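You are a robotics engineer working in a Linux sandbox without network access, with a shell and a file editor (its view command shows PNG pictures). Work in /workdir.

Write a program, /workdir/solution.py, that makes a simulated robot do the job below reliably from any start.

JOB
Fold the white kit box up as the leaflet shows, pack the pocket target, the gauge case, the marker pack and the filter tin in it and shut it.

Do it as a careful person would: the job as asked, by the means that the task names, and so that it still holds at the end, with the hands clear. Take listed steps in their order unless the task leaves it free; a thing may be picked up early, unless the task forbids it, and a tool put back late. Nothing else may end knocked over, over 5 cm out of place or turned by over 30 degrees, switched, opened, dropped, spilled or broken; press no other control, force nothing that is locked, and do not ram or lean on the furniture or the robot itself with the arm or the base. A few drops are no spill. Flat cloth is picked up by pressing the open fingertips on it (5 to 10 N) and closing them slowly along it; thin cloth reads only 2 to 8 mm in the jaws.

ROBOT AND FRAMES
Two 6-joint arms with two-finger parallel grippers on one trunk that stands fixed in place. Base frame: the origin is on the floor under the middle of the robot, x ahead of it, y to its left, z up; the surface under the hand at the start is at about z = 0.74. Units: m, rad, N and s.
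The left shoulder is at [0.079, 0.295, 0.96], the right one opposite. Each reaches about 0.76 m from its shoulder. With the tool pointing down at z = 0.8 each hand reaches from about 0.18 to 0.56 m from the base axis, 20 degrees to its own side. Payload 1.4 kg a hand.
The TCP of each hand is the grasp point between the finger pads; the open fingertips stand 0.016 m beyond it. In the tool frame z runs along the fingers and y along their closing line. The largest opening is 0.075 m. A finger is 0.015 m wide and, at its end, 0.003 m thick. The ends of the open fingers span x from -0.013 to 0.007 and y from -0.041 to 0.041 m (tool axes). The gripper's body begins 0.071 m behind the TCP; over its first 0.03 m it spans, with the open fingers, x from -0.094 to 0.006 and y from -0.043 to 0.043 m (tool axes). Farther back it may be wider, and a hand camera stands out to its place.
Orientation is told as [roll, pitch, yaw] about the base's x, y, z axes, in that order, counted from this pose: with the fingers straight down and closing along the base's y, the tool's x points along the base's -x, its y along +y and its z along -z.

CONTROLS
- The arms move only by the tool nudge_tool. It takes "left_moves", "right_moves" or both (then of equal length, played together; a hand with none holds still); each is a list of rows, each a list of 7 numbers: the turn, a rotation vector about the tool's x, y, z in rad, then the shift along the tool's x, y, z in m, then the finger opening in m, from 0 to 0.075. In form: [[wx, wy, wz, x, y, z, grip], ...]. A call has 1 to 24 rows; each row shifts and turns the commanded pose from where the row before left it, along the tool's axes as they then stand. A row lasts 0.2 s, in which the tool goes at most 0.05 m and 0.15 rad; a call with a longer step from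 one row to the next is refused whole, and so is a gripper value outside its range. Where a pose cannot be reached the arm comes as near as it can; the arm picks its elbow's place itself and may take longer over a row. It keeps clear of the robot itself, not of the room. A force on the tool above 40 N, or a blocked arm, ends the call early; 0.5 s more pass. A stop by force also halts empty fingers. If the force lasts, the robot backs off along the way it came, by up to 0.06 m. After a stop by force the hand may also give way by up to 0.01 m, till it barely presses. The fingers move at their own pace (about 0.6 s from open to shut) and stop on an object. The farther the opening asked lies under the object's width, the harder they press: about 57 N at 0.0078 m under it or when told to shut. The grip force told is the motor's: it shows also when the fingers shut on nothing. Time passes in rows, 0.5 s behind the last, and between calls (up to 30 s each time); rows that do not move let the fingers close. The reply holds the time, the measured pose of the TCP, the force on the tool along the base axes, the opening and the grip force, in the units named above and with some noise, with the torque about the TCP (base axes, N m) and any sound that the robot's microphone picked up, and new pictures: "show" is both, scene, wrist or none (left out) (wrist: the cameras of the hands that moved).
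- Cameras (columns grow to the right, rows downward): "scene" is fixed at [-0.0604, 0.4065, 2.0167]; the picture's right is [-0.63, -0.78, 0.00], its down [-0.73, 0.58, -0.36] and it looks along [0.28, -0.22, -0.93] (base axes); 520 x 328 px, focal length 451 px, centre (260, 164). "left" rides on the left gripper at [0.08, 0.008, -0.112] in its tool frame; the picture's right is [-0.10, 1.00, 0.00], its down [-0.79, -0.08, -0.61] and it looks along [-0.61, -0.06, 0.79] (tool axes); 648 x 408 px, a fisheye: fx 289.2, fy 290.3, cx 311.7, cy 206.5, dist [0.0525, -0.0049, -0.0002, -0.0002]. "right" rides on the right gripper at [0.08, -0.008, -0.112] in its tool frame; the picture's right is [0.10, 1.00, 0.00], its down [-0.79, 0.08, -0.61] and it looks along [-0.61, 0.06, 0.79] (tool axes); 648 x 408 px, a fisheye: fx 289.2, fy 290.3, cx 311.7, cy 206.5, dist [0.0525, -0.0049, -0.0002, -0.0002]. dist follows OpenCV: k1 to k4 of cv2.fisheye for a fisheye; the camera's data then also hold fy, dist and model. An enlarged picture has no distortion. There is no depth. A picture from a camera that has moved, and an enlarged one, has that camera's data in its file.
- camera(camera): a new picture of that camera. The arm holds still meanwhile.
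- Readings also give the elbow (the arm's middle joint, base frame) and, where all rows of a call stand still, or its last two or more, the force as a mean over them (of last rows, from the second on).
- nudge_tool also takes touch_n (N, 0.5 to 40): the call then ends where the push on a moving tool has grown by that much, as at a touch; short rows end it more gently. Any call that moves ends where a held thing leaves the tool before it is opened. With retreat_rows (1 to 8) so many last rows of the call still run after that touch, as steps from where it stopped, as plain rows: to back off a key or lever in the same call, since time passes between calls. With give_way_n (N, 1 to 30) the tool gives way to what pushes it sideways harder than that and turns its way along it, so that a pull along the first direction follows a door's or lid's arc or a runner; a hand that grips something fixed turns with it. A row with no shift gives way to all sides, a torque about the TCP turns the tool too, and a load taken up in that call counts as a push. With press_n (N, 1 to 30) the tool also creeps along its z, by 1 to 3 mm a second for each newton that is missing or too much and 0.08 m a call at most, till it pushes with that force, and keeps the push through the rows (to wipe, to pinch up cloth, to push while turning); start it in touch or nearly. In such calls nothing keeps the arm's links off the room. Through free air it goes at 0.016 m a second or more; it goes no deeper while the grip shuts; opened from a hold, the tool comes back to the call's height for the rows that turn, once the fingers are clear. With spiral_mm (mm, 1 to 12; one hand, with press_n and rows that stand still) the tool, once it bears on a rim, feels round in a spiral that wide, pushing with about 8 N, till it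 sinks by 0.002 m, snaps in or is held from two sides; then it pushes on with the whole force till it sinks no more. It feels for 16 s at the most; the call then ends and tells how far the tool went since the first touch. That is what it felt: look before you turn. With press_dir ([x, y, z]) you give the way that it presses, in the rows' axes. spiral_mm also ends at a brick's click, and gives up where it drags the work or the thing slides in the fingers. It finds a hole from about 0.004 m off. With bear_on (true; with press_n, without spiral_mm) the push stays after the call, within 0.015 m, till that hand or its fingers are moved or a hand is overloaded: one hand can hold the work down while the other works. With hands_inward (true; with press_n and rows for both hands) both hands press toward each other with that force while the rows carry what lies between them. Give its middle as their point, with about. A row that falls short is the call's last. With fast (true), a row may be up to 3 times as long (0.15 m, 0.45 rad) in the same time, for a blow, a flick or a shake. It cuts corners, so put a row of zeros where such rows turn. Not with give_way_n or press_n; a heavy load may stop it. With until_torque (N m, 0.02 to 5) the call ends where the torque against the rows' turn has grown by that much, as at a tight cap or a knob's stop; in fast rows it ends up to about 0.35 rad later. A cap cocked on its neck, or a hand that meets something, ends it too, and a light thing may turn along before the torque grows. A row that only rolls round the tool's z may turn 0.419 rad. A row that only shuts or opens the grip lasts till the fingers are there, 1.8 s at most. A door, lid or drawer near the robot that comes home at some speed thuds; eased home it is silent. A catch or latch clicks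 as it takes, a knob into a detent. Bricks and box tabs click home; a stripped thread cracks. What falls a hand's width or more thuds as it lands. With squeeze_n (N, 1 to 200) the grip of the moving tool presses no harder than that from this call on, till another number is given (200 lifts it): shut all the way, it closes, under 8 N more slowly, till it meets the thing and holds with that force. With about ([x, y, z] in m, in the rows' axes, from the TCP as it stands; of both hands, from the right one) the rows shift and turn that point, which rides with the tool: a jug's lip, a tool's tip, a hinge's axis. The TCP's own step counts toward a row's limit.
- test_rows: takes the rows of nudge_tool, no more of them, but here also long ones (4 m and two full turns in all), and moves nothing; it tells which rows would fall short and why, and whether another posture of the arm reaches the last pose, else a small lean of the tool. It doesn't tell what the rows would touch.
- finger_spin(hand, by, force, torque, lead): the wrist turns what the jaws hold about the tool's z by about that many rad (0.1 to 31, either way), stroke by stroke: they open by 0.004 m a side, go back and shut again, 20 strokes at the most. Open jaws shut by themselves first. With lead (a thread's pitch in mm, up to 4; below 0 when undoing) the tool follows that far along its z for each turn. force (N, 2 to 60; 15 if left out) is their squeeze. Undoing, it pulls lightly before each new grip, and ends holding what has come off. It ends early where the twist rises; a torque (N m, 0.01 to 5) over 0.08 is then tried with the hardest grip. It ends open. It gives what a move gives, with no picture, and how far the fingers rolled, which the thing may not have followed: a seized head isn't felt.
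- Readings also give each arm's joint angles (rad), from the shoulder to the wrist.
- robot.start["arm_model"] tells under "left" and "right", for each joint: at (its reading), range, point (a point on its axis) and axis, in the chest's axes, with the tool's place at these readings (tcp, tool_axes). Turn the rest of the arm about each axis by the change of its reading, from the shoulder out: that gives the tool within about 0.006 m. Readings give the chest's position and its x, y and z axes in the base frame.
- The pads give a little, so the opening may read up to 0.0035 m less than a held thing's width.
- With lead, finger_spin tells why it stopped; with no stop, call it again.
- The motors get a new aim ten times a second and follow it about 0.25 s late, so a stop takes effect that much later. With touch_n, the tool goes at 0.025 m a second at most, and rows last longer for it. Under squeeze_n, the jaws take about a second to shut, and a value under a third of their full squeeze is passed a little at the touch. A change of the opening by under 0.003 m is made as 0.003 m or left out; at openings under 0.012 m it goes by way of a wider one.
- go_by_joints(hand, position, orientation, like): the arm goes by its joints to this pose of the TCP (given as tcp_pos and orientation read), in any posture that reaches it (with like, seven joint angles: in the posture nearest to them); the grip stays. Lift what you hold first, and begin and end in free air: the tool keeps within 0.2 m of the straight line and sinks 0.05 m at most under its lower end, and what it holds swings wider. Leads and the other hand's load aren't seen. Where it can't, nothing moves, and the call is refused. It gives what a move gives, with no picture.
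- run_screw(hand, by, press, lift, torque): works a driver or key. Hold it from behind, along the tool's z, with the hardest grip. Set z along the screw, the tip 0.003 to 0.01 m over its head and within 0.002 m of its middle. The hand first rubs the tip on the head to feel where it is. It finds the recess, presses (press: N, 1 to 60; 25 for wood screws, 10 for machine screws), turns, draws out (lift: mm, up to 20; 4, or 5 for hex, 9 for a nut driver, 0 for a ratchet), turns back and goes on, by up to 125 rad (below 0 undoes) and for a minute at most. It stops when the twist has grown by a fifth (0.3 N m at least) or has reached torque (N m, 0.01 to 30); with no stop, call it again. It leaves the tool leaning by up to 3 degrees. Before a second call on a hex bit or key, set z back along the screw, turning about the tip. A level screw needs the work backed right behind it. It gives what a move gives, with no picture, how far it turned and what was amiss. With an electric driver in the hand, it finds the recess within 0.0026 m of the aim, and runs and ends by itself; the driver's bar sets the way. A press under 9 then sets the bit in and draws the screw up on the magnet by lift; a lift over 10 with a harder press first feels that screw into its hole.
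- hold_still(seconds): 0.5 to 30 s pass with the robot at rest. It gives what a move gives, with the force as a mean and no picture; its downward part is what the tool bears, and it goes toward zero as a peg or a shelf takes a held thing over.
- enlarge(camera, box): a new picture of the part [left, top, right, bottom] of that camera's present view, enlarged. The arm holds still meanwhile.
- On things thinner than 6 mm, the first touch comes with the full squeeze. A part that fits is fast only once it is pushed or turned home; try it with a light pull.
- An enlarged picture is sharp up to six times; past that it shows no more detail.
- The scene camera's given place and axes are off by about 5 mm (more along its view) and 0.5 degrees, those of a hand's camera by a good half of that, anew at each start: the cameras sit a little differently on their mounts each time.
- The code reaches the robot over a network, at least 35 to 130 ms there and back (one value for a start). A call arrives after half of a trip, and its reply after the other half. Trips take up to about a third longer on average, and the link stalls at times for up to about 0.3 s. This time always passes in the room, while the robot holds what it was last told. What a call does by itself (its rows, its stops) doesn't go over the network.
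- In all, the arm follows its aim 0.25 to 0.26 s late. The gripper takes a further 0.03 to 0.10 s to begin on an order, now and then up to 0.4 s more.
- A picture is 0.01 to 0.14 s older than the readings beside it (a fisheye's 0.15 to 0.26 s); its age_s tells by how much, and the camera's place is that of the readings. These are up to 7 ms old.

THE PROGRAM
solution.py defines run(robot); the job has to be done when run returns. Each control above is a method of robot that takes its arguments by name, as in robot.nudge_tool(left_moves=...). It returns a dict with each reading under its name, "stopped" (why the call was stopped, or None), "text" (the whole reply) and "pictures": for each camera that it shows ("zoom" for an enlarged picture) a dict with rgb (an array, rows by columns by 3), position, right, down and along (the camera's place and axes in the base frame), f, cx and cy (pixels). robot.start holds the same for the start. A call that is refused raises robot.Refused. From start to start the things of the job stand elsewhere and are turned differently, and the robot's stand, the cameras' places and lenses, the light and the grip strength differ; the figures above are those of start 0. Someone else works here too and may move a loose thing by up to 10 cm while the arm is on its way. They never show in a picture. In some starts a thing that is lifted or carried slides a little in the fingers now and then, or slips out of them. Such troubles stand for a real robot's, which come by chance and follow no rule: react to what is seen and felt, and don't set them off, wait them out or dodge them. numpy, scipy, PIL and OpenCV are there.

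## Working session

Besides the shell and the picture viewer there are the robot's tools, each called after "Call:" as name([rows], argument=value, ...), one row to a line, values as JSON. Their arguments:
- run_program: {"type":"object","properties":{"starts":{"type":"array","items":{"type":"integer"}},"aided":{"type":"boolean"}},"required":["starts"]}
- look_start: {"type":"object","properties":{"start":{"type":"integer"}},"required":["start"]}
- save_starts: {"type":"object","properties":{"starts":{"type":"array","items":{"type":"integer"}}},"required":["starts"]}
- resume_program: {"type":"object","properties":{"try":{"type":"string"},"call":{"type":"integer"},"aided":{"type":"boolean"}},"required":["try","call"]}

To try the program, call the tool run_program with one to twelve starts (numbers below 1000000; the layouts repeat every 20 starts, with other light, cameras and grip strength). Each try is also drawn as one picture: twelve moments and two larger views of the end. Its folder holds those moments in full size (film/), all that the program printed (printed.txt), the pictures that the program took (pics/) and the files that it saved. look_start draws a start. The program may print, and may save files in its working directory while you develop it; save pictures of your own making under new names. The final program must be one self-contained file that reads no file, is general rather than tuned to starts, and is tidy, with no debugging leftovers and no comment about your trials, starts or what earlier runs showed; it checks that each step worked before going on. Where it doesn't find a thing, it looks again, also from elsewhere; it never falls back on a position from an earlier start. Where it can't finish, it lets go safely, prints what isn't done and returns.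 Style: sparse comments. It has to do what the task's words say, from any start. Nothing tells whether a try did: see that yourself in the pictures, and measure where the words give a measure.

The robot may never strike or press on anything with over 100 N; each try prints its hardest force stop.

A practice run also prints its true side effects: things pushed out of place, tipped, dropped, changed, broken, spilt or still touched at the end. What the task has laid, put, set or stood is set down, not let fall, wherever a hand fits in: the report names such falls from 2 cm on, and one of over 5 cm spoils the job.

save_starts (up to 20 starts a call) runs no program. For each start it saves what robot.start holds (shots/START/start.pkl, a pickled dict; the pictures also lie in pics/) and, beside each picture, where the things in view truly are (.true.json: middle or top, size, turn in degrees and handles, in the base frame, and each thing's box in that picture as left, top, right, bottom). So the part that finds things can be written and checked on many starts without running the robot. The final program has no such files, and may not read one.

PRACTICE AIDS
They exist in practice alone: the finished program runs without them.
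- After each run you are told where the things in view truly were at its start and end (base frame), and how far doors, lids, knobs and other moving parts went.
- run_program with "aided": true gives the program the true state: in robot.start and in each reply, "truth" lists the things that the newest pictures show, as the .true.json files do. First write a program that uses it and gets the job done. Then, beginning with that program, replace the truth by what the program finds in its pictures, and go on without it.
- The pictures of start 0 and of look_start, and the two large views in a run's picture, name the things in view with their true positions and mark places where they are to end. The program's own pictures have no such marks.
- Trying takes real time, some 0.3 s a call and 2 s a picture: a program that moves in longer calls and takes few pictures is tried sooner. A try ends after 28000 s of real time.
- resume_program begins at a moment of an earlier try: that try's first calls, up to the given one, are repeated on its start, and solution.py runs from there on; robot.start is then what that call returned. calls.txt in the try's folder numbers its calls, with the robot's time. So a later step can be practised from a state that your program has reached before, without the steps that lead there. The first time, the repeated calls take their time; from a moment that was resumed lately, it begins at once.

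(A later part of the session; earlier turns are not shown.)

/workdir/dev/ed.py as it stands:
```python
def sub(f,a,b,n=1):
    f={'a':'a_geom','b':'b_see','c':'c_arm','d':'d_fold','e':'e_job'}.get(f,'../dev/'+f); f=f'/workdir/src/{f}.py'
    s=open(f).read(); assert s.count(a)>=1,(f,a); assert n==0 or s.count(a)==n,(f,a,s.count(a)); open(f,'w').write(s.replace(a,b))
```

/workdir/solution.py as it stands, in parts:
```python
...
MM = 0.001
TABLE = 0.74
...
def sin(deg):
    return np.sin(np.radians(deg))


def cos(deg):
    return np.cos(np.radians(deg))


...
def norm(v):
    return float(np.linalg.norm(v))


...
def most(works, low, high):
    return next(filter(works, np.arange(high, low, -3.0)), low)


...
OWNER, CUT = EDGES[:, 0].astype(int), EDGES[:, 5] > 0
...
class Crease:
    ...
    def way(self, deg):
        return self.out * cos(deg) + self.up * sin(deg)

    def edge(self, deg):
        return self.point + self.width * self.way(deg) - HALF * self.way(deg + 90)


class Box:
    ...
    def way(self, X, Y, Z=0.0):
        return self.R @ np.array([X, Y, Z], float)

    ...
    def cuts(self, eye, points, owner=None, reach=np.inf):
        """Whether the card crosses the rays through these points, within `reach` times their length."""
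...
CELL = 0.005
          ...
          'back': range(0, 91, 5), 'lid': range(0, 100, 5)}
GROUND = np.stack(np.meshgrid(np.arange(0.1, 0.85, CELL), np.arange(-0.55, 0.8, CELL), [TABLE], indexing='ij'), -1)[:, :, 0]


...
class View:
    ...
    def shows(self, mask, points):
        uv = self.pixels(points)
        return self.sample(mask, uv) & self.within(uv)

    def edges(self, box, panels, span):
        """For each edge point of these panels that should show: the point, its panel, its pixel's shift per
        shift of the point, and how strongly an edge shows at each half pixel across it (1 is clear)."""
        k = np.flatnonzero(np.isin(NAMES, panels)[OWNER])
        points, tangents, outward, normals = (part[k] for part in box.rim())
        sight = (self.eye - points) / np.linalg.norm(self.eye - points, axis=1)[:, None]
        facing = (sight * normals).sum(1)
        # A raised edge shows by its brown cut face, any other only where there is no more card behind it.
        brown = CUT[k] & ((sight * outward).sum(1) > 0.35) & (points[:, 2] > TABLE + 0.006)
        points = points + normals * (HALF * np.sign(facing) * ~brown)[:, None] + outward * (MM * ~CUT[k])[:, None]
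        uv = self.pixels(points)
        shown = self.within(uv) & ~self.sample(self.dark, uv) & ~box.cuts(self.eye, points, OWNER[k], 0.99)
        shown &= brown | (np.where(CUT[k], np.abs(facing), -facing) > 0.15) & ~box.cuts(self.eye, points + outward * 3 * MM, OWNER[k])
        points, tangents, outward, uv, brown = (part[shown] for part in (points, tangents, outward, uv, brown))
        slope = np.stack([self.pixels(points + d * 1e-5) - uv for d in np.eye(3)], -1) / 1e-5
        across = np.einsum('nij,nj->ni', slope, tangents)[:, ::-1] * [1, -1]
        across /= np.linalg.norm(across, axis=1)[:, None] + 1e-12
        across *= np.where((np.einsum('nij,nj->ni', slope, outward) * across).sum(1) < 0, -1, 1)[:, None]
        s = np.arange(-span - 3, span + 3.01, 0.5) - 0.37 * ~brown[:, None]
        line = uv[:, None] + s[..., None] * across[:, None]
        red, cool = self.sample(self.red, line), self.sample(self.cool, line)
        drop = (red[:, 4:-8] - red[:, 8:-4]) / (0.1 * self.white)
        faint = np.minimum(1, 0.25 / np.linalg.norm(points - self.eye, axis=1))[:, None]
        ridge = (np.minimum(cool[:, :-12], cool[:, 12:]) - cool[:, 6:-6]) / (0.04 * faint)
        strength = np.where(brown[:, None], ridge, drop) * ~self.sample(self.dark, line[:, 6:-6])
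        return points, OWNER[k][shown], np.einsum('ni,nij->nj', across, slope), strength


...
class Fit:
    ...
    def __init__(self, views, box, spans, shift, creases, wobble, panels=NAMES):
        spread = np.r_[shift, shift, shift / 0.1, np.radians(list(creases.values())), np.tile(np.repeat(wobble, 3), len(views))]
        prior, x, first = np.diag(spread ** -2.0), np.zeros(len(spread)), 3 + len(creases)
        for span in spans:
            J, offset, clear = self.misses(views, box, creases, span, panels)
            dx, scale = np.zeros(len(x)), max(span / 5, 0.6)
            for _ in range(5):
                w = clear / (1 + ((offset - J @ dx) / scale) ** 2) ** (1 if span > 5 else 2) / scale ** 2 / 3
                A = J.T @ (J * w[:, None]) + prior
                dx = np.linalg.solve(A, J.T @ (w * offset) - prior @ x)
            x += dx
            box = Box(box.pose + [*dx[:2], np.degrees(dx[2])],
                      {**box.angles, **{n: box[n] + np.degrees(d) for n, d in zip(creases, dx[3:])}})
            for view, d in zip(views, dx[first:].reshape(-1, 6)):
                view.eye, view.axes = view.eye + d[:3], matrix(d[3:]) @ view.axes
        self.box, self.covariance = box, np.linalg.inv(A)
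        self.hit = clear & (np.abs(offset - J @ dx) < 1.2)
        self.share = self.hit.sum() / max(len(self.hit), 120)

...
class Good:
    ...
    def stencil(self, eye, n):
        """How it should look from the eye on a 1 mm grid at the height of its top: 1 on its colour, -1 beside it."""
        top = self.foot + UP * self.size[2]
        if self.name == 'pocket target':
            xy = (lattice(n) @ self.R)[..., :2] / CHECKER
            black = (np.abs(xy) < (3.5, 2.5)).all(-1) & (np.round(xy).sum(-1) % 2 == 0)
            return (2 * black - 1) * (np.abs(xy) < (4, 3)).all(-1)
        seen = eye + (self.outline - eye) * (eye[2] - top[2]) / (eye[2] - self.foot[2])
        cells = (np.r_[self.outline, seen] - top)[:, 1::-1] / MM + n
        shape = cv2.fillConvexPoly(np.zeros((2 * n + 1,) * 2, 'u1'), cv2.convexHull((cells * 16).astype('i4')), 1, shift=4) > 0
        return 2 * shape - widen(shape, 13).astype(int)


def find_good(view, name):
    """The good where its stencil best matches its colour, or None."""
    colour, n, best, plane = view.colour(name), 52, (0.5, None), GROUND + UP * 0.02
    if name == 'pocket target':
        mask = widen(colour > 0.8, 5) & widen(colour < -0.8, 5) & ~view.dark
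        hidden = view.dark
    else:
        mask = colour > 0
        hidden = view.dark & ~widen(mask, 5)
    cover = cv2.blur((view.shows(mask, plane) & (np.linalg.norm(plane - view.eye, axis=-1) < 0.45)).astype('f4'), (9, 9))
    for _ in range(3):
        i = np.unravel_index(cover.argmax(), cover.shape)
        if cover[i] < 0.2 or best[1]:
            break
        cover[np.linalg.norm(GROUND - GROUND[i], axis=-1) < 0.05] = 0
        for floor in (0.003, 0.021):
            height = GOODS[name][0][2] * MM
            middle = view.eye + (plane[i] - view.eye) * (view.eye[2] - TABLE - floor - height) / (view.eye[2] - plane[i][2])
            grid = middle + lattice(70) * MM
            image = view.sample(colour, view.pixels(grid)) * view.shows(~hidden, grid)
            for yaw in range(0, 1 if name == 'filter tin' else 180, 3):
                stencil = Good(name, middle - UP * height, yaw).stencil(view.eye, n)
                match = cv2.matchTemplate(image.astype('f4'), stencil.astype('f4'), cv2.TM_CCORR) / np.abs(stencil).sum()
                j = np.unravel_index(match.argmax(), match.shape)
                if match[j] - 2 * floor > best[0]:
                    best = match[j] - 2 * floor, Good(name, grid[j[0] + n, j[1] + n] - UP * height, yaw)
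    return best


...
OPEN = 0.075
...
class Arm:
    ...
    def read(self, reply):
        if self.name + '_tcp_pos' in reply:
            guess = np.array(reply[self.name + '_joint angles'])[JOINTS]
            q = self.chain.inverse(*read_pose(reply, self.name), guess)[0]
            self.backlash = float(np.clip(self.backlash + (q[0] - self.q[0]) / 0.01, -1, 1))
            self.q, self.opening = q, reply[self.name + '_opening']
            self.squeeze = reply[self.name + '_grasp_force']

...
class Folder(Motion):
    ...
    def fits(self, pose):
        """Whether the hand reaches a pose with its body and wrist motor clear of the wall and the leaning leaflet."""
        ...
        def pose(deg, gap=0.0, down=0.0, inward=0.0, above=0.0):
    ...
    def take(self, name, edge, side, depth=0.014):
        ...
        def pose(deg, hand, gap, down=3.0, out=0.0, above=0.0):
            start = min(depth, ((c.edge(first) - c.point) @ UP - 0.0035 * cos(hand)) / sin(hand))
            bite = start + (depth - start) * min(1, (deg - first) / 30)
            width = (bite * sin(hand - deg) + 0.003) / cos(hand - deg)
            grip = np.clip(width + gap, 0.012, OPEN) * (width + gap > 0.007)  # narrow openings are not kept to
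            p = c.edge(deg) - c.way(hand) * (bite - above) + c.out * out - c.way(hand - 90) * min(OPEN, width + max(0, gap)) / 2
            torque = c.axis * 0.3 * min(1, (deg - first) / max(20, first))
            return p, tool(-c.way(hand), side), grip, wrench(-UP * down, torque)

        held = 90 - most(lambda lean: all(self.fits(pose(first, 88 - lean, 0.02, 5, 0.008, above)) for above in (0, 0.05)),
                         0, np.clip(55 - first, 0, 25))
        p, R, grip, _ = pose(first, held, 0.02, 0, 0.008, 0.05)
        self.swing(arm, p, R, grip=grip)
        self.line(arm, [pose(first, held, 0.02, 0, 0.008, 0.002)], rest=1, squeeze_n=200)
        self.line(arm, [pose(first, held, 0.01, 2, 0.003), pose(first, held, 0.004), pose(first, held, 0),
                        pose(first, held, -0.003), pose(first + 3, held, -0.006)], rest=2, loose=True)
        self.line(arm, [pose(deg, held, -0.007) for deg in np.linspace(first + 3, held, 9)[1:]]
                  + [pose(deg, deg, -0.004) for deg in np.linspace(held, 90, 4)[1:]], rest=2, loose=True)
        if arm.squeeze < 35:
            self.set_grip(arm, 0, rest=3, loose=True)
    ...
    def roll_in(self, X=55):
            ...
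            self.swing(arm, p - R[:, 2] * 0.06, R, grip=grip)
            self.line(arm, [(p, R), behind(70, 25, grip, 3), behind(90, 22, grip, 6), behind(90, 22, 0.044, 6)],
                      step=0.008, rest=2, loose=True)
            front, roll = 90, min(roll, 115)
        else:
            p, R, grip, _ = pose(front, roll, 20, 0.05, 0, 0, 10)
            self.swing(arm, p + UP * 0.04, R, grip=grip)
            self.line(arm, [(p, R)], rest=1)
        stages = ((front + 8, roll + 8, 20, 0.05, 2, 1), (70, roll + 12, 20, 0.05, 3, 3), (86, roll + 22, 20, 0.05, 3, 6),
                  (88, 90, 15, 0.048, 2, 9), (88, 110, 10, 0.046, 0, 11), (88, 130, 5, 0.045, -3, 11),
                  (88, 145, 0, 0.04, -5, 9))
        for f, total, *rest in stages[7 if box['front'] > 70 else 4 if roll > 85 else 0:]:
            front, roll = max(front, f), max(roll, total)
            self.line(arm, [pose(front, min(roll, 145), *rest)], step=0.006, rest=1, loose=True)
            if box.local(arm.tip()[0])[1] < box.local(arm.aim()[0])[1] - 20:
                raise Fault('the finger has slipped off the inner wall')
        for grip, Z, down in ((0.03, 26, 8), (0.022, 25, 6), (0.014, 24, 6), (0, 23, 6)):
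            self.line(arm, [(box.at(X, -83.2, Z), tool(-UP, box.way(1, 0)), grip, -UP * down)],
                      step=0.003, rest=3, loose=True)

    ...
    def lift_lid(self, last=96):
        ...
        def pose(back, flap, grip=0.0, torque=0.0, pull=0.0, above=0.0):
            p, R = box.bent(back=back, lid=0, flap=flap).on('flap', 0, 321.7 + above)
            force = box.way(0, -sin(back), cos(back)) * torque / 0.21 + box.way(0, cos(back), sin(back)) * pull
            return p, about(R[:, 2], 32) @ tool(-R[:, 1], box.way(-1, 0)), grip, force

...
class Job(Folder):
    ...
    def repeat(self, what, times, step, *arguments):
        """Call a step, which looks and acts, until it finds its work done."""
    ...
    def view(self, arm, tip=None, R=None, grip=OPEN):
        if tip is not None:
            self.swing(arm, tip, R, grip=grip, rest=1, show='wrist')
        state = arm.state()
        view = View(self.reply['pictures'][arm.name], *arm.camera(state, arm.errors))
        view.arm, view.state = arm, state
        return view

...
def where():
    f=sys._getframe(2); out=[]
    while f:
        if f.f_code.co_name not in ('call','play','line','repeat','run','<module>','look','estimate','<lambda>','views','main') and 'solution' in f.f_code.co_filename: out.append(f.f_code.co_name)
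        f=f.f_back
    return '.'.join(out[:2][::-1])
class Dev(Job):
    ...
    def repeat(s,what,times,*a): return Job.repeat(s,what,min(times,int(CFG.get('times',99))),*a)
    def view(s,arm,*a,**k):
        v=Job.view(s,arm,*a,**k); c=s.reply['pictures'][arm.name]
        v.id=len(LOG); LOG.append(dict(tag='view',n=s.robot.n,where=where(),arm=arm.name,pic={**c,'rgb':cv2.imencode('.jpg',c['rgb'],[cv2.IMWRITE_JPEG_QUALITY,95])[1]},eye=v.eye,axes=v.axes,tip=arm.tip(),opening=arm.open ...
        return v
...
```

```bash
cd /workdir/src; sed -n 1,310p e_job.py
```

```text
# ---------------------------------------------------------------- the job

LEFT, NEAR = np.array([0.0, 1, 0]), np.array([-1.0, 0, 0])


class Job(Folder):

    def __init__(self, robot):
        super().__init__(robot)
        self.goods, self.taken_from, self.set_down, self.work = {}, None, None, None
        self.looked, self.seen, self.too_flat, self.seatings = None, [], 12, 0

    def repeat(self, what, times, step, *arguments):
        """Call a step, which looks and acts, until it finds its work done."""
        self.setbacks = 0
        for _ in range(times):
            try:
                if step(*arguments):
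                    return
            except Fault as fault:
                self.setbacks += 1
                self.recover(fault)
        raise Unfinished(what)

    def recover(self, fault):
        """Set down what is carried, let go and lift the hands; work farther out if the arm was cramped."""
        if "robot's body" in str(fault) and self.work is not None:
            self.work = self.spot(self.work[0] + 0.02, *self.work[1:])
        if self.taken_from and self.right.opening > 0.03:
            with suppress(Fault):
                p, R = self.taken_from
                above = [(np.r_[at[:2], TABLE + 0.08], axes) for at, axes in (self.right.aim(), (p, R))]
                self.line(self.right, above + [(p, R)], rest=1)
        self.taken_from = None
        for _ in range(4):
            with suppress(Fault):
                self.release(self.left)
                if self.right.tip()[0][2] < TABLE + 0.1:
                    self.park(self.left)
                    self.release(self.right)
                return

    def release(self, arm):
        height = arm.tip()[0][2] - TABLE
        if arm.opening > max(arm.grip, 0.001) and arm.squeeze > 5 or height < 0.1 and not arm.push.any():
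            self.set_grip(arm, min(OPEN, arm.opening + 0.02), loose=True, squeeze_n=200)
        self.rise(arm, max(0.11, height + 0.03 * (height < 0.25)))

    def parking(self, arm):
        p = np.array([0.28, -0.25, 0.93] if arm is self.right else [0.3, 0.52, 1.0])
        return p, arm.upright(p)

    def park(self, arm):
        if arm.tip()[0][2] < TABLE + 0.09 or arm.push.any():
            self.rise(arm)
        self.swing(arm, *self.parking(arm))
        return True

    def make_room(self, arm, p):
        other = self.right if arm is self.left else self.left
        if norm((other.tip()[0] - p)[:2]) < 0.24:
            self.park(other)

    def hold_flap(self):
        """Keep the card down with the right hand at the lid's end."""
        if not self.right.push.any():
            p = self.box.at(0, 316, 3)
            self.make_room(self.right, p)
            self.press(self.right, p, self.right.upright(p, 25), 9)

    def hold_base(self, X):
        """Keep the box down with the right hand, leaning away from the lid and the other arm."""
        self.press(self.right, self.box.at(X, -3), self.leaning(-42, 10), 10)

    # -- looking

    def view(self, arm, tip=None, R=None, grip=OPEN):
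        if tip is not None:
            self.swing(arm, tip, R, grip=grip, rest=1, show='wrist')
        state = arm.state()
        view = View(self.reply['pictures'][arm.name], *arm.camera(state, arm.errors))
        view.arm, view.state = arm, state
        return view

    def views(self, arm, X, Y, height):
        """Three views of a point of the box, with the hand turned three ways."""
        height = max(height, self.box.rim()[0][:, 2].max() - TABLE + 0.05)
        views, target = [], self.box.at(X, Y)
        self.make_room(arm, target)
        for spin in (0, 75, -75):
            tools = (arm.facing(target, lean, spin) for lean in range(5, 51, 5))
            if pose := next(filter(arm.reaches, ((target + R[:, 2] * height / R[2, 2], R) for R in tools)), None):
                views.append(self.view(arm, *pose))
        return views or [self.view(arm, *self.parking(arm))]

    def estimate(self, views, groups, reach, turn, share):
        fit = measure(views, self.box, groups, reach, turn)
        return fit.box if fit.share > share else None

    def look(self, arm, X, Y, *groups):
        """Measure the box and these creases, from higher up and more widely where it is not found."""
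        if self.looked == (self.reply['time_s'], arm.name, X, Y):
            return self.box
        for aim, height, *search in (((X, Y), 0.15, 0.06, 12, 0.6), ((0, Y / 2), 0.2, 0.2, 45, 0.5),
                                     ((0, 0), 0.26, 0.5, 180, 0.35)):
            self.seen = self.views(arm, *aim, height)
            if box := self.estimate(self.seen, groups, *search):
                self.box, self.looked = box, (self.reply['time_s'], arm.name, X, Y)
                return box
        raise Unfinished('the box is not to be seen')

    def learn(self, view, shots, spans):
        """Add a view of the flat blank to an arm's calibration."""
        arm, box = view.arm, self.box
        fit = Fit([view], box, spans, 1e-5, {}, (0.02, 0.06))
        if fit.share < 0.7:
            return False
        Q = np.kron(np.eye(2), box.R)
        covariance = Q.T @ fit.covariance[3:, 3:] @ Q + np.diag(np.repeat([0.0005, 0.0015], 3) ** 2)
        shots.append((view.state, (view.eye - box.at(0, 0)) @ box.R, box.R.T @ view.axes,
                      np.linalg.inv(np.linalg.cholesky(covariance))))
        self.box = box.moved(calibrate(arm, shots, box.pose, fixed=arm is self.right))
        return True

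    def find(self, arm, places, seen):
        """Look down from these places till the flat blank shows; gives the arm's first calibration shots."""
        shots, known = [], self.box
        for x, y in places:
            p = np.array([x, y, 0.96])
            view = self.view(arm, p, arm.upright(p))
            seen.append(view)
            self.box = locate([view], known, [], *((1, 180) if arm is self.left else (0.12, 15)))
            fit = Fit([view], self.box, (25, 15, 8, 4), 1e-5, {}, (0.02, 0.06))
            if fit.hit.sum() > 150 and fit.share > 0.8:
                if arm is self.right:
                    Q = known.R @ self.box.R.T
                    view.eye, view.axes = known.at(0, 0) + Q @ (view.eye - self.box.at(0, 0)), Q @ view.axes
                    self.box = known
                if self.learn(view, shots, (4, 3)):
                    return shots
        raise Unfinished('the flat box is not to be seen')

    def calibrate(self, arm, shots, seen, centre):
        for k, (dx, dy, z, lean, sway, spin) in enumerate((
                (0, 0.03, 0.13, 0, 0, 0), (-0.06, 0.06, 0.06, 0, 0, -80), (0.06, 0.02, 0.06, 20, 0, -70),
                (-0.06, 0.1, 0.07, 0, 20, 80), (0.04, 0.11, 0.06, 15, -20, 70), (0, -0.06, 0.07, 30, 0, 0),
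                (0.04, 0.12, 0.06, 10, 15, 0))):
            p = np.array([centre[0] + dx, centre[1] + dy, TABLE + z])
            R = arm.facing(p, lean, spin, sway)
            if arm.reaches((p, R)):
                seen.append(self.view(arm, p, R, OPEN * (k % 2 == 0)))
                self.learn(seen[-1], shots, (40, 25, 15, 8, 4, 3) if len(shots) < 3 else (15, 8, 4, 3))
        if len(shots) < 5:
            raise Unfinished('the flat box is not seen well enough')
        self.rise(arm, 0.15)

    def get_bearings(self):
        """Find the blank, calibrate both arms on it and map the free part of the mat."""
        left, right, seen = self.left, self.right, []
        self.park(right)
        shots = self.find(left, ((0.34, 0.2), (0.42, 0.25), (0.3, 0.35), (0.38, 0.05)), seen)
        x, y = self.box.pose[:2]
        self.calibrate(left, shots, seen, (np.clip(x, 0.36, 0.44), np.clip(y, 0.16, 0.3)))
        for p in np.array([(0.42, 0.3, 0.95), (0.4, 0.5, 0.96), (0.26, 0.48, 0.97)]):
            seen.append(self.view(left, p, left.upright(p, 10 * (p[0] > 0.3))))
        shots = self.find(right, ((0.36, -0.1), (0.42, 0), (0.3, -0.2)), seen)
        self.calibrate(right, shots, seen, (0.35, np.clip(y - 0.25, -0.08, -0.03)))
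        seen.append(self.view(right, *self.parking(right)))
        self.map_table(seen)
        self.spy(seen[-1:], None)
        return True

    def survey(self):
        self.repeat('the table is not surveyed', 4, self.get_bearings)

    def map_table(self, views):
        free = self.box.cuts(self.box.at(0, 0, 5000), GROUND.reshape(-1, 3)).reshape(GROUND.shape[:2])
        mat = np.zeros_like(free)
        for view in views:
            view.eye, view.axes = view.arm.camera(view.state, view.arm.errors)
            mat |= view.shows(narrow(view.mat, 3), GROUND) & (np.linalg.norm(GROUND - view.eye, axis=-1) < 0.55)
        x, y = GROUND[:, 0, 0], GROUND[0, :, 1]
        self.table_edge = np.percentile(x[mat[:, (y > 0.3) & (y < 0.6)].argmax(0)], 20)
        free = narrow(widen(free | mat, 5), 5) | (x < self.table_edge + 0.02)[:, None]
        self.room = (distance_transform_edt(free) - distance_transform_edt(~free)) * CELL

    def crowding(self, box):
        """By how much the card comes too near to other things, or its base to the table's edge."""
        return max(0, 0.015 - self.room_at(box.rim()[0][::4]).min()) + max(0, self.table_edge + 0.1 - box.pose[0])

    def spot(self, x, y, yaw):
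        """The free place for the box nearest to this pose."""
        def cost(pose):
            return 2 * abs(pose[0] - x) + pose[1] + 20 * self.crowding(self.box.moved(pose))
        poses = product(np.arange(0.38, 0.435, 0.01), y + np.arange(0, 0.075, 0.01), [yaw])
        return np.array(min(poses, key=cost))

    # -- sides and ears

    def grip_on(self, name):
        """Where on a side's edge the hand works best, its camera's side, and how far it can lever there."""
        best, s, flat = (None, None, 0), 1 if name == 'sideR' else -1, self.box.bent(**{name: 0})
        for Y in (-10, -55, 35):
            for side in (self.box.way(0, -1), self.box.way(0, 1)):
                edge = (s * 139, Y)
                pose, first, last = self.lever_poses(flat, name, edge, side)
                ready = all(map(self.left.reaches, (pose(first, 0.006, 26, 6), pose(first, 0.006, 12, 1), pose(first, above=0.07))))
                on_table = self.box.at(s * 80, Y)[0] > self.table_edge + 0.01
                if ready and on_table and min(last, 39) > best[2]:
                    best = edge, side, min(last, 39)
        return best

    def bring_near(self):
        """Push a far blank toward the robot by its far edge."""
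        arm, box = self.left, self.look(self.left, 0, 0)
        if max(self.grip_on(name)[2] for name in ('sideL', 'sideR')) >= 33:
            return True
        R = tool(box.way(-sin(30), 0, -cos(30)), box.way(1, 0))
        p, way = box.at(-150, 60, 2), box.way(1, 0)
        self.swing(arm, p + (UP + way * 0.6) * 0.07, R, grip=OPEN)
        self.line(arm, [(p + UP * 0.004, R), (p, R, OPEN, -UP * 3)], step=0.015, rest=1)
        far = np.clip(box.pose[0] - 0.43, 0.03, 0.12)
        self.line(arm, [(p + way * far, R, OPEN, way * 2 - UP * 3)], step=0.008, rest=1)
        self.line(arm, [(p + way * (far - 0.005) + UP * 0.005, R)])
        self.box = box.moved(box.pose + way * (far - 0.008))
        self.rise(arm)

    def placed(self, distance, degrees):
        off = self.box.pose - self.work
        return norm(off[:2]) < distance and abs(wrap(off[2])) < degrees

    def astray(self):
        """Whether the box has wandered too far; after a setback a little is too far."""
        return not (self.placed(0.015, 5) if self.setbacks else self.placed(0.04, 10))

    def place(self, wall):
        """Carry the box to its working place by a standing side."""
        arm, box = self.left, self.look(self.left, 0, 0, wall)
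        if self.placed(0.015, 5):
            return True
        if self.right.push.any():
            self.park(self.right)
        c = box.crease(wall, (139 if wall == 'sideR' else -139, 45))
        p, R = c.point + c.way(box[wall]) * 0.0265, tool(-UP, box.way(0, 1))
        if not (arm.reaches((p, R)) and arm.reaches((p + UP * 0.06, R))):
            R = tool(-UP, box.way(0, -1))
        path = [(*pose, 0.005) for pose in (box.pose, *self.turn_path(), self.work)]
        self.swing(arm, p + UP * 0.06, R, grip=0.04)
        self.line(arm, [(p, R)], rest=1)
        self.set_grip(arm, 0, rest=3, squeeze_n=200)
        self.carry(path + [(*self.work, 0)])
        self.let_go(arm)

    def pinch(self, name, edge, side):
        """Take a panel in the fingers, or first lever it up where it lies too flat for that."""
        if self.box[name] < self.too_flat:
            self.too_flat = 12
            return self.lever(name, edge, side)
        r = self.take(name, edge, side)
        self.too_flat = 12 if r else 22
        return r

    def side(self, name):
        box = self.look(self.left, 0, 0, name, 'fear' + name[-1], 'bear' + name[-1])
        placed = self.placed(0.06, 12)
        if box[name] > 85:
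            return True
        edge, side, _ = self.grip_on(name)
        other = 'sideL' if name == 'sideR' else 'sideR'
        if box[other] > 70 > box[name] and (edge is None or self.astray()):
            self.place(other)
            return False
        if edge is None:
            raise Unfinished('a side is out of reach')
        if box[name] > 72 and placed:
            self.crush(name, edge, NEAR, 156)
        elif r := self.pinch(name, edge, side):
            if not self.placed(0.015, 5):
                self.carry([(*self.work, 0)], self.left.push[3:] * 0.7)
                side = self.box.R @ box.R.T @ side
            self.flatten(name, edge, side, r, 20, 8)

    def sides(self):
        self.repeat('the flat box is out of reach', 4, self.bring_near)
        self.work = self.spot(0.39, 0.32, 180)
        ease = {name: self.grip_on(name)[2] - 60 * abs(norm((self.box.at(X, 0) - self.left.base)[:2]) - 0.39)
                for name, X in (('sideL', -139), ('sideR', 139))}
        for name in sorted(ease, key=ease.get, reverse=True):
            self.repeat('a side does not stand', 28, self.side, name)
            self.repeat('the box does not stay in place', 4, self.place, name)

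    def ear(self, name):
        self.hold_flap()
        angle = self.look(self.left, 0, -40 if name[0] == 'f' else 20, 'side' + name[-1], name)[name]
        if 83 < angle < 100:
            return True
        if self.astray():
            self.place('sideR')
        else:
            self.swing_ear(name, *((68, 1) if angle > 90 else (155, 8) if angle < 60 else (162, 8)))

    def ears(self):
        for name in ('fearL', 'fearR', 'bearR', 'bearL'):
            self.repeat('an ear does not stay in', 10, self.ear, name)

    # -- the front wall

    def front(self):
        self.hold_flap()
        box, edge = self.look(self.left, 0, -80, 'front roll'), (15, -187.1)
```

```bash
cd /workdir/src; sed -n 311,620p e_job.py
```

```text
        if box['front'] > 80 and (self.heard.count('click') > 1 or self.seatings > 2):
            self.box = box.bent(front=90, roll=180)
            return True
        if box['front'] < 70:
            self.heard, self.seatings = '', 0
        if self.astray():
            self.place('sideR')
        elif box['front'] > 30:
            self.roll_in()
            self.seat_tabs()
            self.seatings += 1
        elif r := self.pinch('roll', edge, box.way(1, 0)):
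            self.raise_front(edge[0], r)

    def front_wall(self):
        self.repeat('the tabs of the front wall are not in', 20, self.front)
        self.repeat('the right hand is not clear', 3, self.park, self.right)

    # -- the lid

    def turn_path(self):
        """Poses that turn the box about its middle, with the lid passing the robot's side."""
        if abs(wrap(self.box.pose[2] - self.work[2])) < 45:
            return []
        yaws = np.linspace(self.box.pose[2] % 360, 0, 9)

        def poses(x, y):
            return [(x + 0.118 * sin(yaw) - 0.04 * sin(yaw), y - 0.118 * cos(yaw), yaw) for yaw in yaws]

        def cost(centre):
            crowding = max(self.crowding(self.box.moved(pose)) for pose in poses(*centre))
            return 2 * abs(centre[0] - 0.375) + centre[1] + 20 * crowding

        return poses(*min(((x, y) for x in np.arange(0.345, 0.43, 0.015) for y in np.arange(0.36, 0.5, 0.03)), key=cost))

    def turn_round(self):
        self.work = self.spot(0.39, 0.07, 0)
        self.repeat('the box is not turned round', 4, self.place, 'sideR')

    def tuck(self, name, edge, side, least):
        """Crease a wing or the flap of the lid till it rests beyond an angle."""
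        angle = self.look(self.left, 0, 240, name)[name]
        if angle > least:
            return True
        if self.astray():
            self.place('sideR')
        elif angle > 70:
            self.crush(name, edge, NEAR, 162)
        elif r := self.pinch(name, edge, side):
            if name == 'flap':
                self.overfold(name, edge, side, r, 128)
            else:
                self.flatten(name, edge, side, r, 10)

    def lid_creases(self):
        for name, edge, side in (('wingR', (126.4, 240), -1), ('wingL', (-126.4, 230), 1)):
            self.repeat('a wing does not stand', 24, self.tuck, name, edge, self.box.way(0, side), 89.5)
        self.repeat('the flap does not stand', 24, self.tuck, 'flap', (0, 335.8), self.box.way(-1, 0), 55)

    def back(self):
        if self.look(self.left, 0, 110, 'back lid', 'flap')['back'] < 10 and not self.placed(0.015, 5):
            self.place('sideR')
            return False
        self.park(self.left)
        self.hold_base(0)
        self.lift_lid()
        self.park(self.left)
        self.rise(self.right)
        return self.look(self.right, 0, 0, 'back lid')['back'] > 28

    def back_wall(self):
        self.repeat('the back wall is not up', 6, self.back)

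    # -- packing

    def spy(self, views, name, among=GOODS):
        """Note the goods that these views show; gives the named one if it is there."""
        def best(find, what):
            return max((find(view, what) for view in views), key=lambda found: found[0])[1]

        seen = {other: best(find_good, other) for other in among}
        if name == 'pocket target' and not seen[name] and self.setbacks:
            seen[name] = best(find_face_down, self.box)
        self.goods.update({other: good for other, good in seen.items() if good})
        return seen.get(name)

    def seek(self, name):
        """Look for a good where it was last seen, then all over the right hand's part of the table."""
        arm, known = self.right, [self.goods[name].foot[:2]] if name in self.goods else []
        before_box = self.box.at(-20, -160)[:2]
        for xy in known + [before_box, (0.42, -0.22), (0.3, -0.15), (0.52, -0.15), (0.3, -0.38), (0.5, -0.38)]:
            p = np.r_[xy, TABLE + 0.15]
            if good := self.spy([self.view(arm, p, arm.upright(p, 10))], name):
                return good

    def topple(self, X):
        """Draw the fingertips away from both faces of the front wall, so that a good that leans there lies down."""
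        arm, box = self.right, self.box
        R = box.R @ DOWN
        for Y, away in ((-67, 32), (-100, -32)):
            self.swing(arm, box.at(X, Y, 100), R, grip=0)
            for Z in range(66, 29, -6):
                self.line(arm, [(box.at(X, Y, Z), R)], rest=1)
                if box.local(arm.tip()[0])[2] > Z + 3:
                    break
            self.line(arm, [(box.at(X, Y + k * away, Z), R) for k, Z in ((1, 30), (2, 30), (2, 90))], step=0.008)

    def packed(self, good):
        """Whether it lies on the base, clear of where the wings and the flap come down."""
        X, Y, Z = self.box.local(good.outline).T
        return np.abs(X).max() < 81 and -68 < Y.min() and Y.max() < 86 and Z[0] < 10

    def wall_gap(self, points, back=86.5):
        X, Y, _ = self.box.local(points).T
        return np.abs(np.max([np.abs(X) - 91.5, -81 - Y, Y - back], 0)).min() * MM - 0.003

    def gap(self, points, name=None):
        """How far these points are from the box's walls and from the goods but the named one."""
        return min([self.wall_gap(points)] + [good.gap(points) for good in self.goods.values() if good.name != name])

    def finger_room(self, good, turn):
        """The good's width across this turn from its own yaw, and the free space beside it there."""
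        R, width = good.R @ about(UP, turn), good.size[0 if turn % 180 == 90 else 1]
        # The fingers are thin at their ends, but thick at the height of the walls.
        points = np.array([good.foot + R @ [x, y * (width / 2 + out), 0]
                           for out in (0.004, 0.009, 0.014, 0.019) for x in (-0.012, 0, 0.012) for y in (-1, 1)])
        return width, min(self.gap(points[:6], good.name), self.wall_gap(points, 105)) + 0.004

    def free_place(self, name, turn):
        """The good laid in the box, as near to its own place as the others allow."""
        def laid(shift):
            return Good(name, self.box.at(*GOODS[name][1] + shift, 3), self.box.pose[2] - turn)

        def cost(shift):
            good = laid(shift)
            tight = max(0, 0.006 - self.gap(good.outline, name)) + max(0, 0.012 - self.finger_room(good, turn)[1]) / 6
            return norm(shift) * MM + 30 * tight + (not self.packed(good))

        shifts = np.mgrid[-96:97:8, -64:65:8].reshape(2, -1).T
        return laid(np.zeros(2) if cost(np.zeros(2)) == 0 else min(shifts, key=cost))

    def plan_pick(self, good):
        """Fingertip poses at the good and at its place, the good's width and the opening to come with."""
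        def merit(turn):
            width, room = self.finger_room(good, turn)
            return min(room, 0.012) - width / 4 + 0.002 * cos(good.yaw + turn - self.box.pose[2])

        for turn in sorted(range(0, 360, 30 if good.name == 'filter tin' else 90), key=merit, reverse=True):
            (width, room), place = self.finger_room(good, turn), self.free_place(good.name, turn)
            for spare, lean in product((0.03, 0.006 * self.setbacks), (0, 5, 10, 15, 20, 25, 30, 35, -5, -10)):
                poses = [(g.foot + UP * 0.0055, g.R @ about(UP, turn) @ about(LEFT, -lean) @ DOWN) for g in (good, place)]
                if all(self.right.reaches((p + UP * up + self.right.outward(p) * out, R))
                       for p, R in poses for up in (0, 0.08) for out in (spare, -spare / 2)):
                    return *poses, width, min(OPEN, width + 2 * np.clip(room - 0.006, 0.003, 0.008))
        raise Unfinished(f'the {good.name} is out of reach')

    def reach_for(self, good):
        """Come down over a good by steps; gives the plan if the good is still there at the last look."""
        arm, plan = self.right, self.plan_pick(good)
        for height in (0.065, 0.028):
            (p, R), _, _, grip = plan
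            if height > 0.05:
                self.swing(arm, p + UP * 0.08, R, grip=grip)
            self.line(arm, [(p + UP * height, R, grip)], rest=1, show='wrist', squeeze_n=200)
            before, good = good, self.spy([self.view(arm)], good.name, [good.name])
            if not good and self.setbacks and height < 0.05:
                break
            if not good or norm(good.foot - before.foot) > 0.012:
                return None
            plan = self.plan_pick(good)
        return plan if norm(rotvec(plan[0][1] @ R.T)) < 0.3 else None

    def way_in(self, p, R, q, Q, half):
        """Waypoints that stay low, but pass the front wall with enough to spare for a slide in the fingers."""
        (X0, Y0, _), (X, Y, _) = self.box.local(p), self.box.local(q)
        way = [(-125 - half, 46), (-104 - half, 80), (half - 70, 80), (min(Y, half - 58), 46), (Y, 46)]
        way = way[4 if abs(X0) < 91 and abs(Y0) < 83 else 0 if Y0 < way[0][0] else 2:]
        return [(self.box.at(X0, Y0, way[0][1]), R)] + [(self.box.at(X, Y, Z), Q) for Y, Z in way]

    def put(self, name):
        arm = self.right
        self.look(arm, -15, -45)
        if not self.placed(0.05, 15):
            self.place('sideR')
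            return False
        good = self.spy(self.seen, name) or self.seek(name)
        if not good and self.setbacks > 3:
            raise Unfinished(f'the {name} is not to be seen')
        if not good:
            self.topple(GOODS[name][1][0])
            raise Fault(f'the {name} was not lying flat')
        if self.packed(good) and (self.set_down == name or self.setbacks > 4):  # what fell in is set down anew
            return True
        if not (plan := self.reach_for(good)):
            return self.rise(arm)
        (p, R), (q, Q), width, grip = plan
        self.line(arm, [(p + UP * 0.022, R, grip), (p, R)], step=0.008, rest=1)
        if arm.tip()[0][2] > p[2] + 0.009:
            raise Fault(f'the fingers do not get down to the {name}')
        self.set_grip(arm, 0, rest=5, squeeze_n=25)
        if abs(arm.opening - width + 0.001) > 0.005:
            raise Fault(f'the {name} is not in the fingers')
        self.taken_from = p, R
        self.line(arm, self.way_in(p, R, q, Q, width / 2 / MM), step=0.025)
        self.line(arm, [(q + UP * 0.012, Q), (q, Q)], step=0.015, rest=2)
        if norm(arm.tip()[0] - q) > 0.016:
            raise Fault(f'the {name} has come down on something')
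        self.taken_from, self.set_down, self.goods[name] = None, name, Good(name, q - UP * 0.0055, 0)
        self.set_grip(arm, arm.opening + 0.012, loose=True)
        self.line(arm, [(q + UP * 0.075, Q)], squeeze_n=200)

    def pack(self):
        for name in GOODS:
            self.repeat(f'the {name} is not in the box', 12, self.put, name)

    # -- shutting

    def leaning(self, toward_lid, toward_robot):
        R = tool(self.box.way(0, -sin(toward_lid), -cos(toward_lid)), self.box.way(-1, 0))
        return about(R[:, 1] * np.sign(np.cross(R[:, 1], R[:, 2]) @ self.box.way(1, 0)), toward_robot) @ R

    def on_lid(self, deg, S=135, newtons=1.2, gap=0.0):
        """The left fingertip on the lid's outer face, S from its crease, with the lid at this slope."""
        back = min(deg, 90)
        off = 27 * np.tan(np.radians(max(0, 67 - deg))) + np.interp(deg, (100, 150), (5, 3)) + gap
        p, R = self.box.bent(back=back, lid=deg - back).on('lid', 0, 134.7 + S, -off)
        return p, self.leaning(np.interp(deg, (100, 160), (35, 25)), 25), 0, R[:, 2] * newtons

    def lower_lid(self):
        """Push the lid over with the left fingertip, while the right holds the base down as long as it has room."""
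        left, right, box = self.left, self.right, self.box
        first = min(box['back'] + box['lid'], 155)
        finger = np.array([box.at(X, Y) for X, Y in ((-8, 0), (8, 0), (-11, -20), (17, -20))])
        lane = max(range(-30, 31, 2), key=lambda X: self.gap(finger + box.way(X, 0) * MM))
        if first < 100:
            self.hold_base(lane)
        else:
            self.park(right)
        p, R, *_ = self.on_lid(first, gap=25)
        self.swing(left, p + box.way(0, 0.02, 0.03), R, grip=0)
        self.line(left, [self.on_lid(first, newtons=0, gap=15)], rest=1)
        if first < 100:
            self.line(left, [self.on_lid(deg) for deg in np.linspace(first, 120, 12)], rest=1)
            p, R = right.tip()[0], right.aim()[1]
            self.line(right, [(p, R, 0, -UP * 2), (box.at(lane, -30, 45), R), (box.at(0, -60, 70), R),
                              (box.at(0, -150, 85), R)])
        self.swing(right, box.at(0, -150, 86), self.leaning(-30, 15), grip=0)
        stages = (122, 135), (130, 130), (140, 120), (150, 110), (160, 110)
        self.line(left, [self.on_lid(deg, S, 160 / S) for deg, S in stages if deg > first], step=0.01, rest=1)

    def tuck_flap(self):
        """Push the flap in past the front wall with the right fingertip while the left lowers the lid."""
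        left, right, box, R = self.left, self.right, self.box, self.leaning(-30, 15)
        self.line(right, [(box.at(0, -120, 86), R)], rest=1)
        lead, sink = np.zeros(3), 0.0
        for deg, down, Y, Z, inward, times in ((160, 1.5, -94, 82, 1, 1), (160, 2, -84, 78, 3, 1), (160, 2.5, -76, 75, 4.5, 1),
                                               (160, 2.5, -71, 74, 5, 5), (164, 2.5, -73, 63, 5, 3),
                                               (168, 2.5, -75, 53, 5, 3), (173, 5, -78, 53, 4, 1)):
            p, Q, _, force = self.on_lid(deg, 110, down)
            for _ in range(times):
                self.play({left: left.plan([(p + UP * sink, Q, 0, force - box.way(0, 0.35 * inward))], step=0.004, rest=1),
                           right: right.plan([(box.at(0, Y, Z) + lead, R, 0, box.way(0, inward))], step=0.006, rest=1)})
                miss = box.at(0, Y, Z) - right.tip()[0]
                lead, sink = lead + miss * [0.8, 0.8, 0.6], sink + 0.6 * (p - left.tip()[0])[2]
                if norm(miss) < 0.003:
                    break
        self.line(right, [(box.at(0, -82, 58), R), (box.at(0, -125, 75), R)])
        for deg, down in ((177, 5), (180, 7)):
            self.line(left, [self.on_lid(deg, 110, down)], step=0.004, rest=2)

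    def lid(self):
        box = self.look(self.right, 0, 0, 'back lid', 'flap')
        if box['back'] + box['lid'] > 172:
            return True
        if not self.placed(0.05, 15) and box['back'] < 60:
            self.place('sideR')
            return False
        self.lower_lid()
        self.tuck_flap()
        self.rise(self.left)
        self.park(self.left)

    def shut(self):
        self.repeat('the lid is not shut', 8, self.lid)
        for arm in self.arms:
            self.repeat(f'the {arm.name} hand is not clear', 3, self.park, arm)

    STEPS = (survey, sides, ears, front_wall, turn_round, lid_creases, back_wall, pack, shut)


def run(robot):
    job = Job(robot)
    try:
        for step in job.STEPS:
            step(job)
    except (Fault, Unfinished) as trouble:
        job.recover(trouble)
        print('Not done:', trouble)
```

```bash
cd /workdir/dev; cat mk2.py; python3 mk2.py final; wc /workdir/solution.py; python3 -m pyflakes /workdir/solution.py 2>&1 | head; awk 'length>120{print FILENAME": "FNR": "length}' /workdir/solution.py; grep -n -i -E "truth|open\(|pickle|print\(|start0|run [0-9]|trial" /workdir/solution.py; python3 - <<'E'
import ast,re
s=open('/workdir/solution.py').read()
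t=ast.parse(s)
names=[n.name for n in ast.walk(t) if isinstance(n,(ast.FunctionDef,ast.ClassDef))]
for n in t.body:
    if isinstance(n,ast.Assign):
        for x in ast.walk(n.targets[0]):
            if isinstance(x,ast.Name): names.append(x.id)
for n in set(names):
    if len(re.findall(r'\b'+n+r'\b',s))<2: print('unused',n)
for a in set(re.findall(r'self\.(\w+)',s)):
    if len(re.findall(r'\b'+a+r'\b',s))<2: print('attr once',a)
E
```

```text
# mk2.py [final] [truth=1] [upto=step] [from=run:step] [exp=file]
import sys,glob,base64,re
A=dict((a.split('=')+[1])[:2] for a in sys.argv[1:]); src='\n\n'.join(open(f).read() for f in sorted(glob.glob('/workdir/src/*.py')))
if 'final' not in A:
    if 'from' in A:
        run,step=A.pop('from').split(':'); d=glob.glob(f'/workdir/runs/{run}*')[0]; A['after']=step
        A['state']=base64.b64encode(open(f'{d}/state_{step}.pkl','rb').read()).decode()
        print(d.split('/')[-1],re.findall(f'== saved {step} at call (\\d+)',open(d+'/say.txt').read()))
    src+=open('/workdir/dev/ov.py').read()+(open(f'/workdir/dev/{A["exp"]}.py').read() if 'exp' in A else '')+f'\nCFG={A!r}\n'
open('/workdir/solution.py','w').write(src); compile(src,'s','exec')
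 1769 11743 90055 /workdir/solution.py
python3.13: No module named pyflakes
/workdir/solution.py: 258: 124
/workdir/solution.py: 345: 134
/workdir/solution.py: 373: 128
/workdir/solution.py: 491: 127
/workdir/solution.py: 504: 121
/workdir/solution.py: 512: 124
/workdir/solution.py: 517: 121
/workdir/solution.py: 929: 128
/workdir/solution.py: 933: 123
/workdir/solution.py: 1073: 122
/workdir/solution.py: 1111: 122
/workdir/solution.py: 1368: 132
/workdir/solution.py: 1505: 121
/workdir/solution.py: 1622: 122
/workdir/solution.py: 1727: 127
/workdir/solution.py: 1732: 123
1769:        print('Not done:', trouble)
unused run
unused __getitem__
```

```bash
cd /workdir/dev; cp /workdir/solution.py /tmp/before.py; cp -r ../src /tmp/src_before_wrap; PYTHONPATH=. python3 - <<'E'
from ed import sub
sub('b',"""GROUND = np.stack(np.meshgrid(np.arange(0.1, 0.85, CELL), np.arange(-0.55, 0.8, CELL), [TABLE], indexing='ij'), -1)[:, :, 0]""",
"""GROUND = np.stack(np.meshgrid(np.arange(0.1, 0.85, CELL), np.arange(-0.55, 0.8, CELL), [TABLE],
                              indexing='ij'), -1)[:, :, 0]""")
sub('b',"""        shown &= brown | (np.where(CUT[k], np.abs(facing), -facing) > 0.15) & ~box.cuts(self.eye, points + outward * 3 * MM, OWNER[k])
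""","""        shown &= brown | ((np.where(CUT[k], np.abs(facing), -facing) > 0.15)
                          & ~box.cuts(self.eye, points + outward * 3 * MM, OWNER[k]))
""")
sub('b',"""        spread = np.r_[shift, shift, shift / 0.1, np.radians(list(creases.values())), np.tile(np.repeat(wobble, 3), len(views))]
""","""        spread = np.r_[shift, shift, shift / 0.1, np.radians(list(creases.values())),
                       np.tile(np.repeat(wobble, 3), len(views))]
""")
sub('b',"""        shape = cv2.fillConvexPoly(np.zeros((2 * n + 1,) * 2, 'u1'), cv2.convexHull((cells * 16).astype('i4')), 1, shift=4) > 0
""","""        shape = cv2.fillConvexPoly(np.zeros((2 * n + 1,) * 2, 'u1'), cv2.convexHull((cells * 16).astype('i4')),
                                   1, shift=4) > 0
""")
sub('b',"""    cover = cv2.blur((view.shows(mask, plane) & (np.linalg.norm(plane - view.eye, axis=-1) < 0.45)).astype('f4'), (9, 9))
""","""    near = np.linalg.norm(plane - view.eye, axis=-1) < 0.45
    cover = cv2.blur((view.shows(mask, plane) & near).astype('f4'), (9, 9))
""")
sub('b',"""            middle = view.eye + (plane[i] - view.eye) * (view.eye[2] - TABLE - floor - height) / (view.eye[2] - plane[i][2])
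""","""            ray = plane[i] - view.eye
            middle = view.eye + ray * (TABLE + floor + height - view.eye[2]) / ray[2]
""")
sub('b',"""                match = cv2.matchTemplate(image.astype('f4'), stencil.astype('f4'), cv2.TM_CCORR) / np.abs(stencil).sum()
""","""                match = (cv2.matchTemplate(image.astype('f4'), stencil.astype('f4'), cv2.TM_CCORR)
                         / np.abs(stencil).sum())
""")
sub('d',"""            p = c.edge(deg) - c.way(hand) * (bite - above) + c.out * out - c.way(hand - 90) * min(OPEN, width + max(0, gap)) / 2
""","""            p = (c.edge(deg) - c.way(hand) * (bite - above) + c.out * out
                 - c.way(hand - 90) * min(OPEN, width + max(0, gap)) / 2)
""")
sub('d',"""        held = 90 - most(lambda lean: all(self.fits(pose(first, 88 - lean, 0.02, 5, 0.008, above)) for above in (0, 0.05)),
                         0, np.clip(55 - first, 0, 25))
""","""        def can_lean(deg):
            return all(self.fits(pose(first, 88 - deg, 0.02, 5, 0.008, above)) for above in (0, 0.05))

        held = 90 - most(can_lean, 0, np.clip(55 - first, 0, 25))
""")
sub('d',"""        stages = ((front + 8, roll + 8, 20, 0.05, 2, 1), (70, roll + 12, 20, 0.05, 3, 3), (86, roll + 22, 20, 0.05, 3, 6),
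                  (88, 90, 15, 0.048, 2, 9), (88, 110, 10, 0.046, 0, 11), (88, 130, 5, 0.045, -3, 11),
                  (88, 145, 0, 0.04, -5, 9))
""","""        stages = ((front + 8, roll + 8, 20, 0.05, 2, 1), (70, roll + 12, 20, 0.05, 3, 3),
                  (86, roll + 22, 20, 0.05, 3, 6), (88, 90, 15, 0.048, 2, 9), (88, 110, 10, 0.046, 0, 11),
                  (88, 130, 5, 0.045, -3, 11), (88, 145, 0, 0.04, -5, 9))
""")
sub('d',"""            force = box.way(0, -sin(back), cos(back)) * torque / 0.21 + box.way(0, cos(back), sin(back)) * pull
""","""            force = box.way(0, -sin(back), cos(back)) * torque / 0.21 + box.way(0, cos(back), sin(back)) * pull
""")
E
python3 mk2.py final; awk 'length>120{print FNR": "$0}' /workdir/solution.py
```

```text
1083:             p, R = box.bent(front=front, top=(total - front) / 2, inner=(total - front) / 2).on('inner', X, -139 - r / MM)
1378:                 ready = all(map(self.left.reaches, (pose(first, 0.006, 26, 6), pose(first, 0.006, 12, 1), pose(first, above=0.07))))
1515:         return poses(*min(((x, y) for x in np.arange(0.345, 0.43, 0.015) for y in np.arange(0.36, 0.5, 0.03)), key=cost))
1632:                 poses = [(g.foot + UP * 0.0055, g.R @ about(UP, turn) @ about(LEFT, -lean) @ DOWN) for g in (good, place)]
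1737:         for deg, down, Y, Z, inward, times in ((160, 1.5, -94, 82, 1, 1), (160, 2, -84, 78, 3, 1), (160, 2.5, -76, 75, 4.5, 1),
1742:                 self.play({left: left.plan([(p + UP * sink, Q, 0, force - box.way(0, 0.35 * inward))], step=0.004, rest=1),
```

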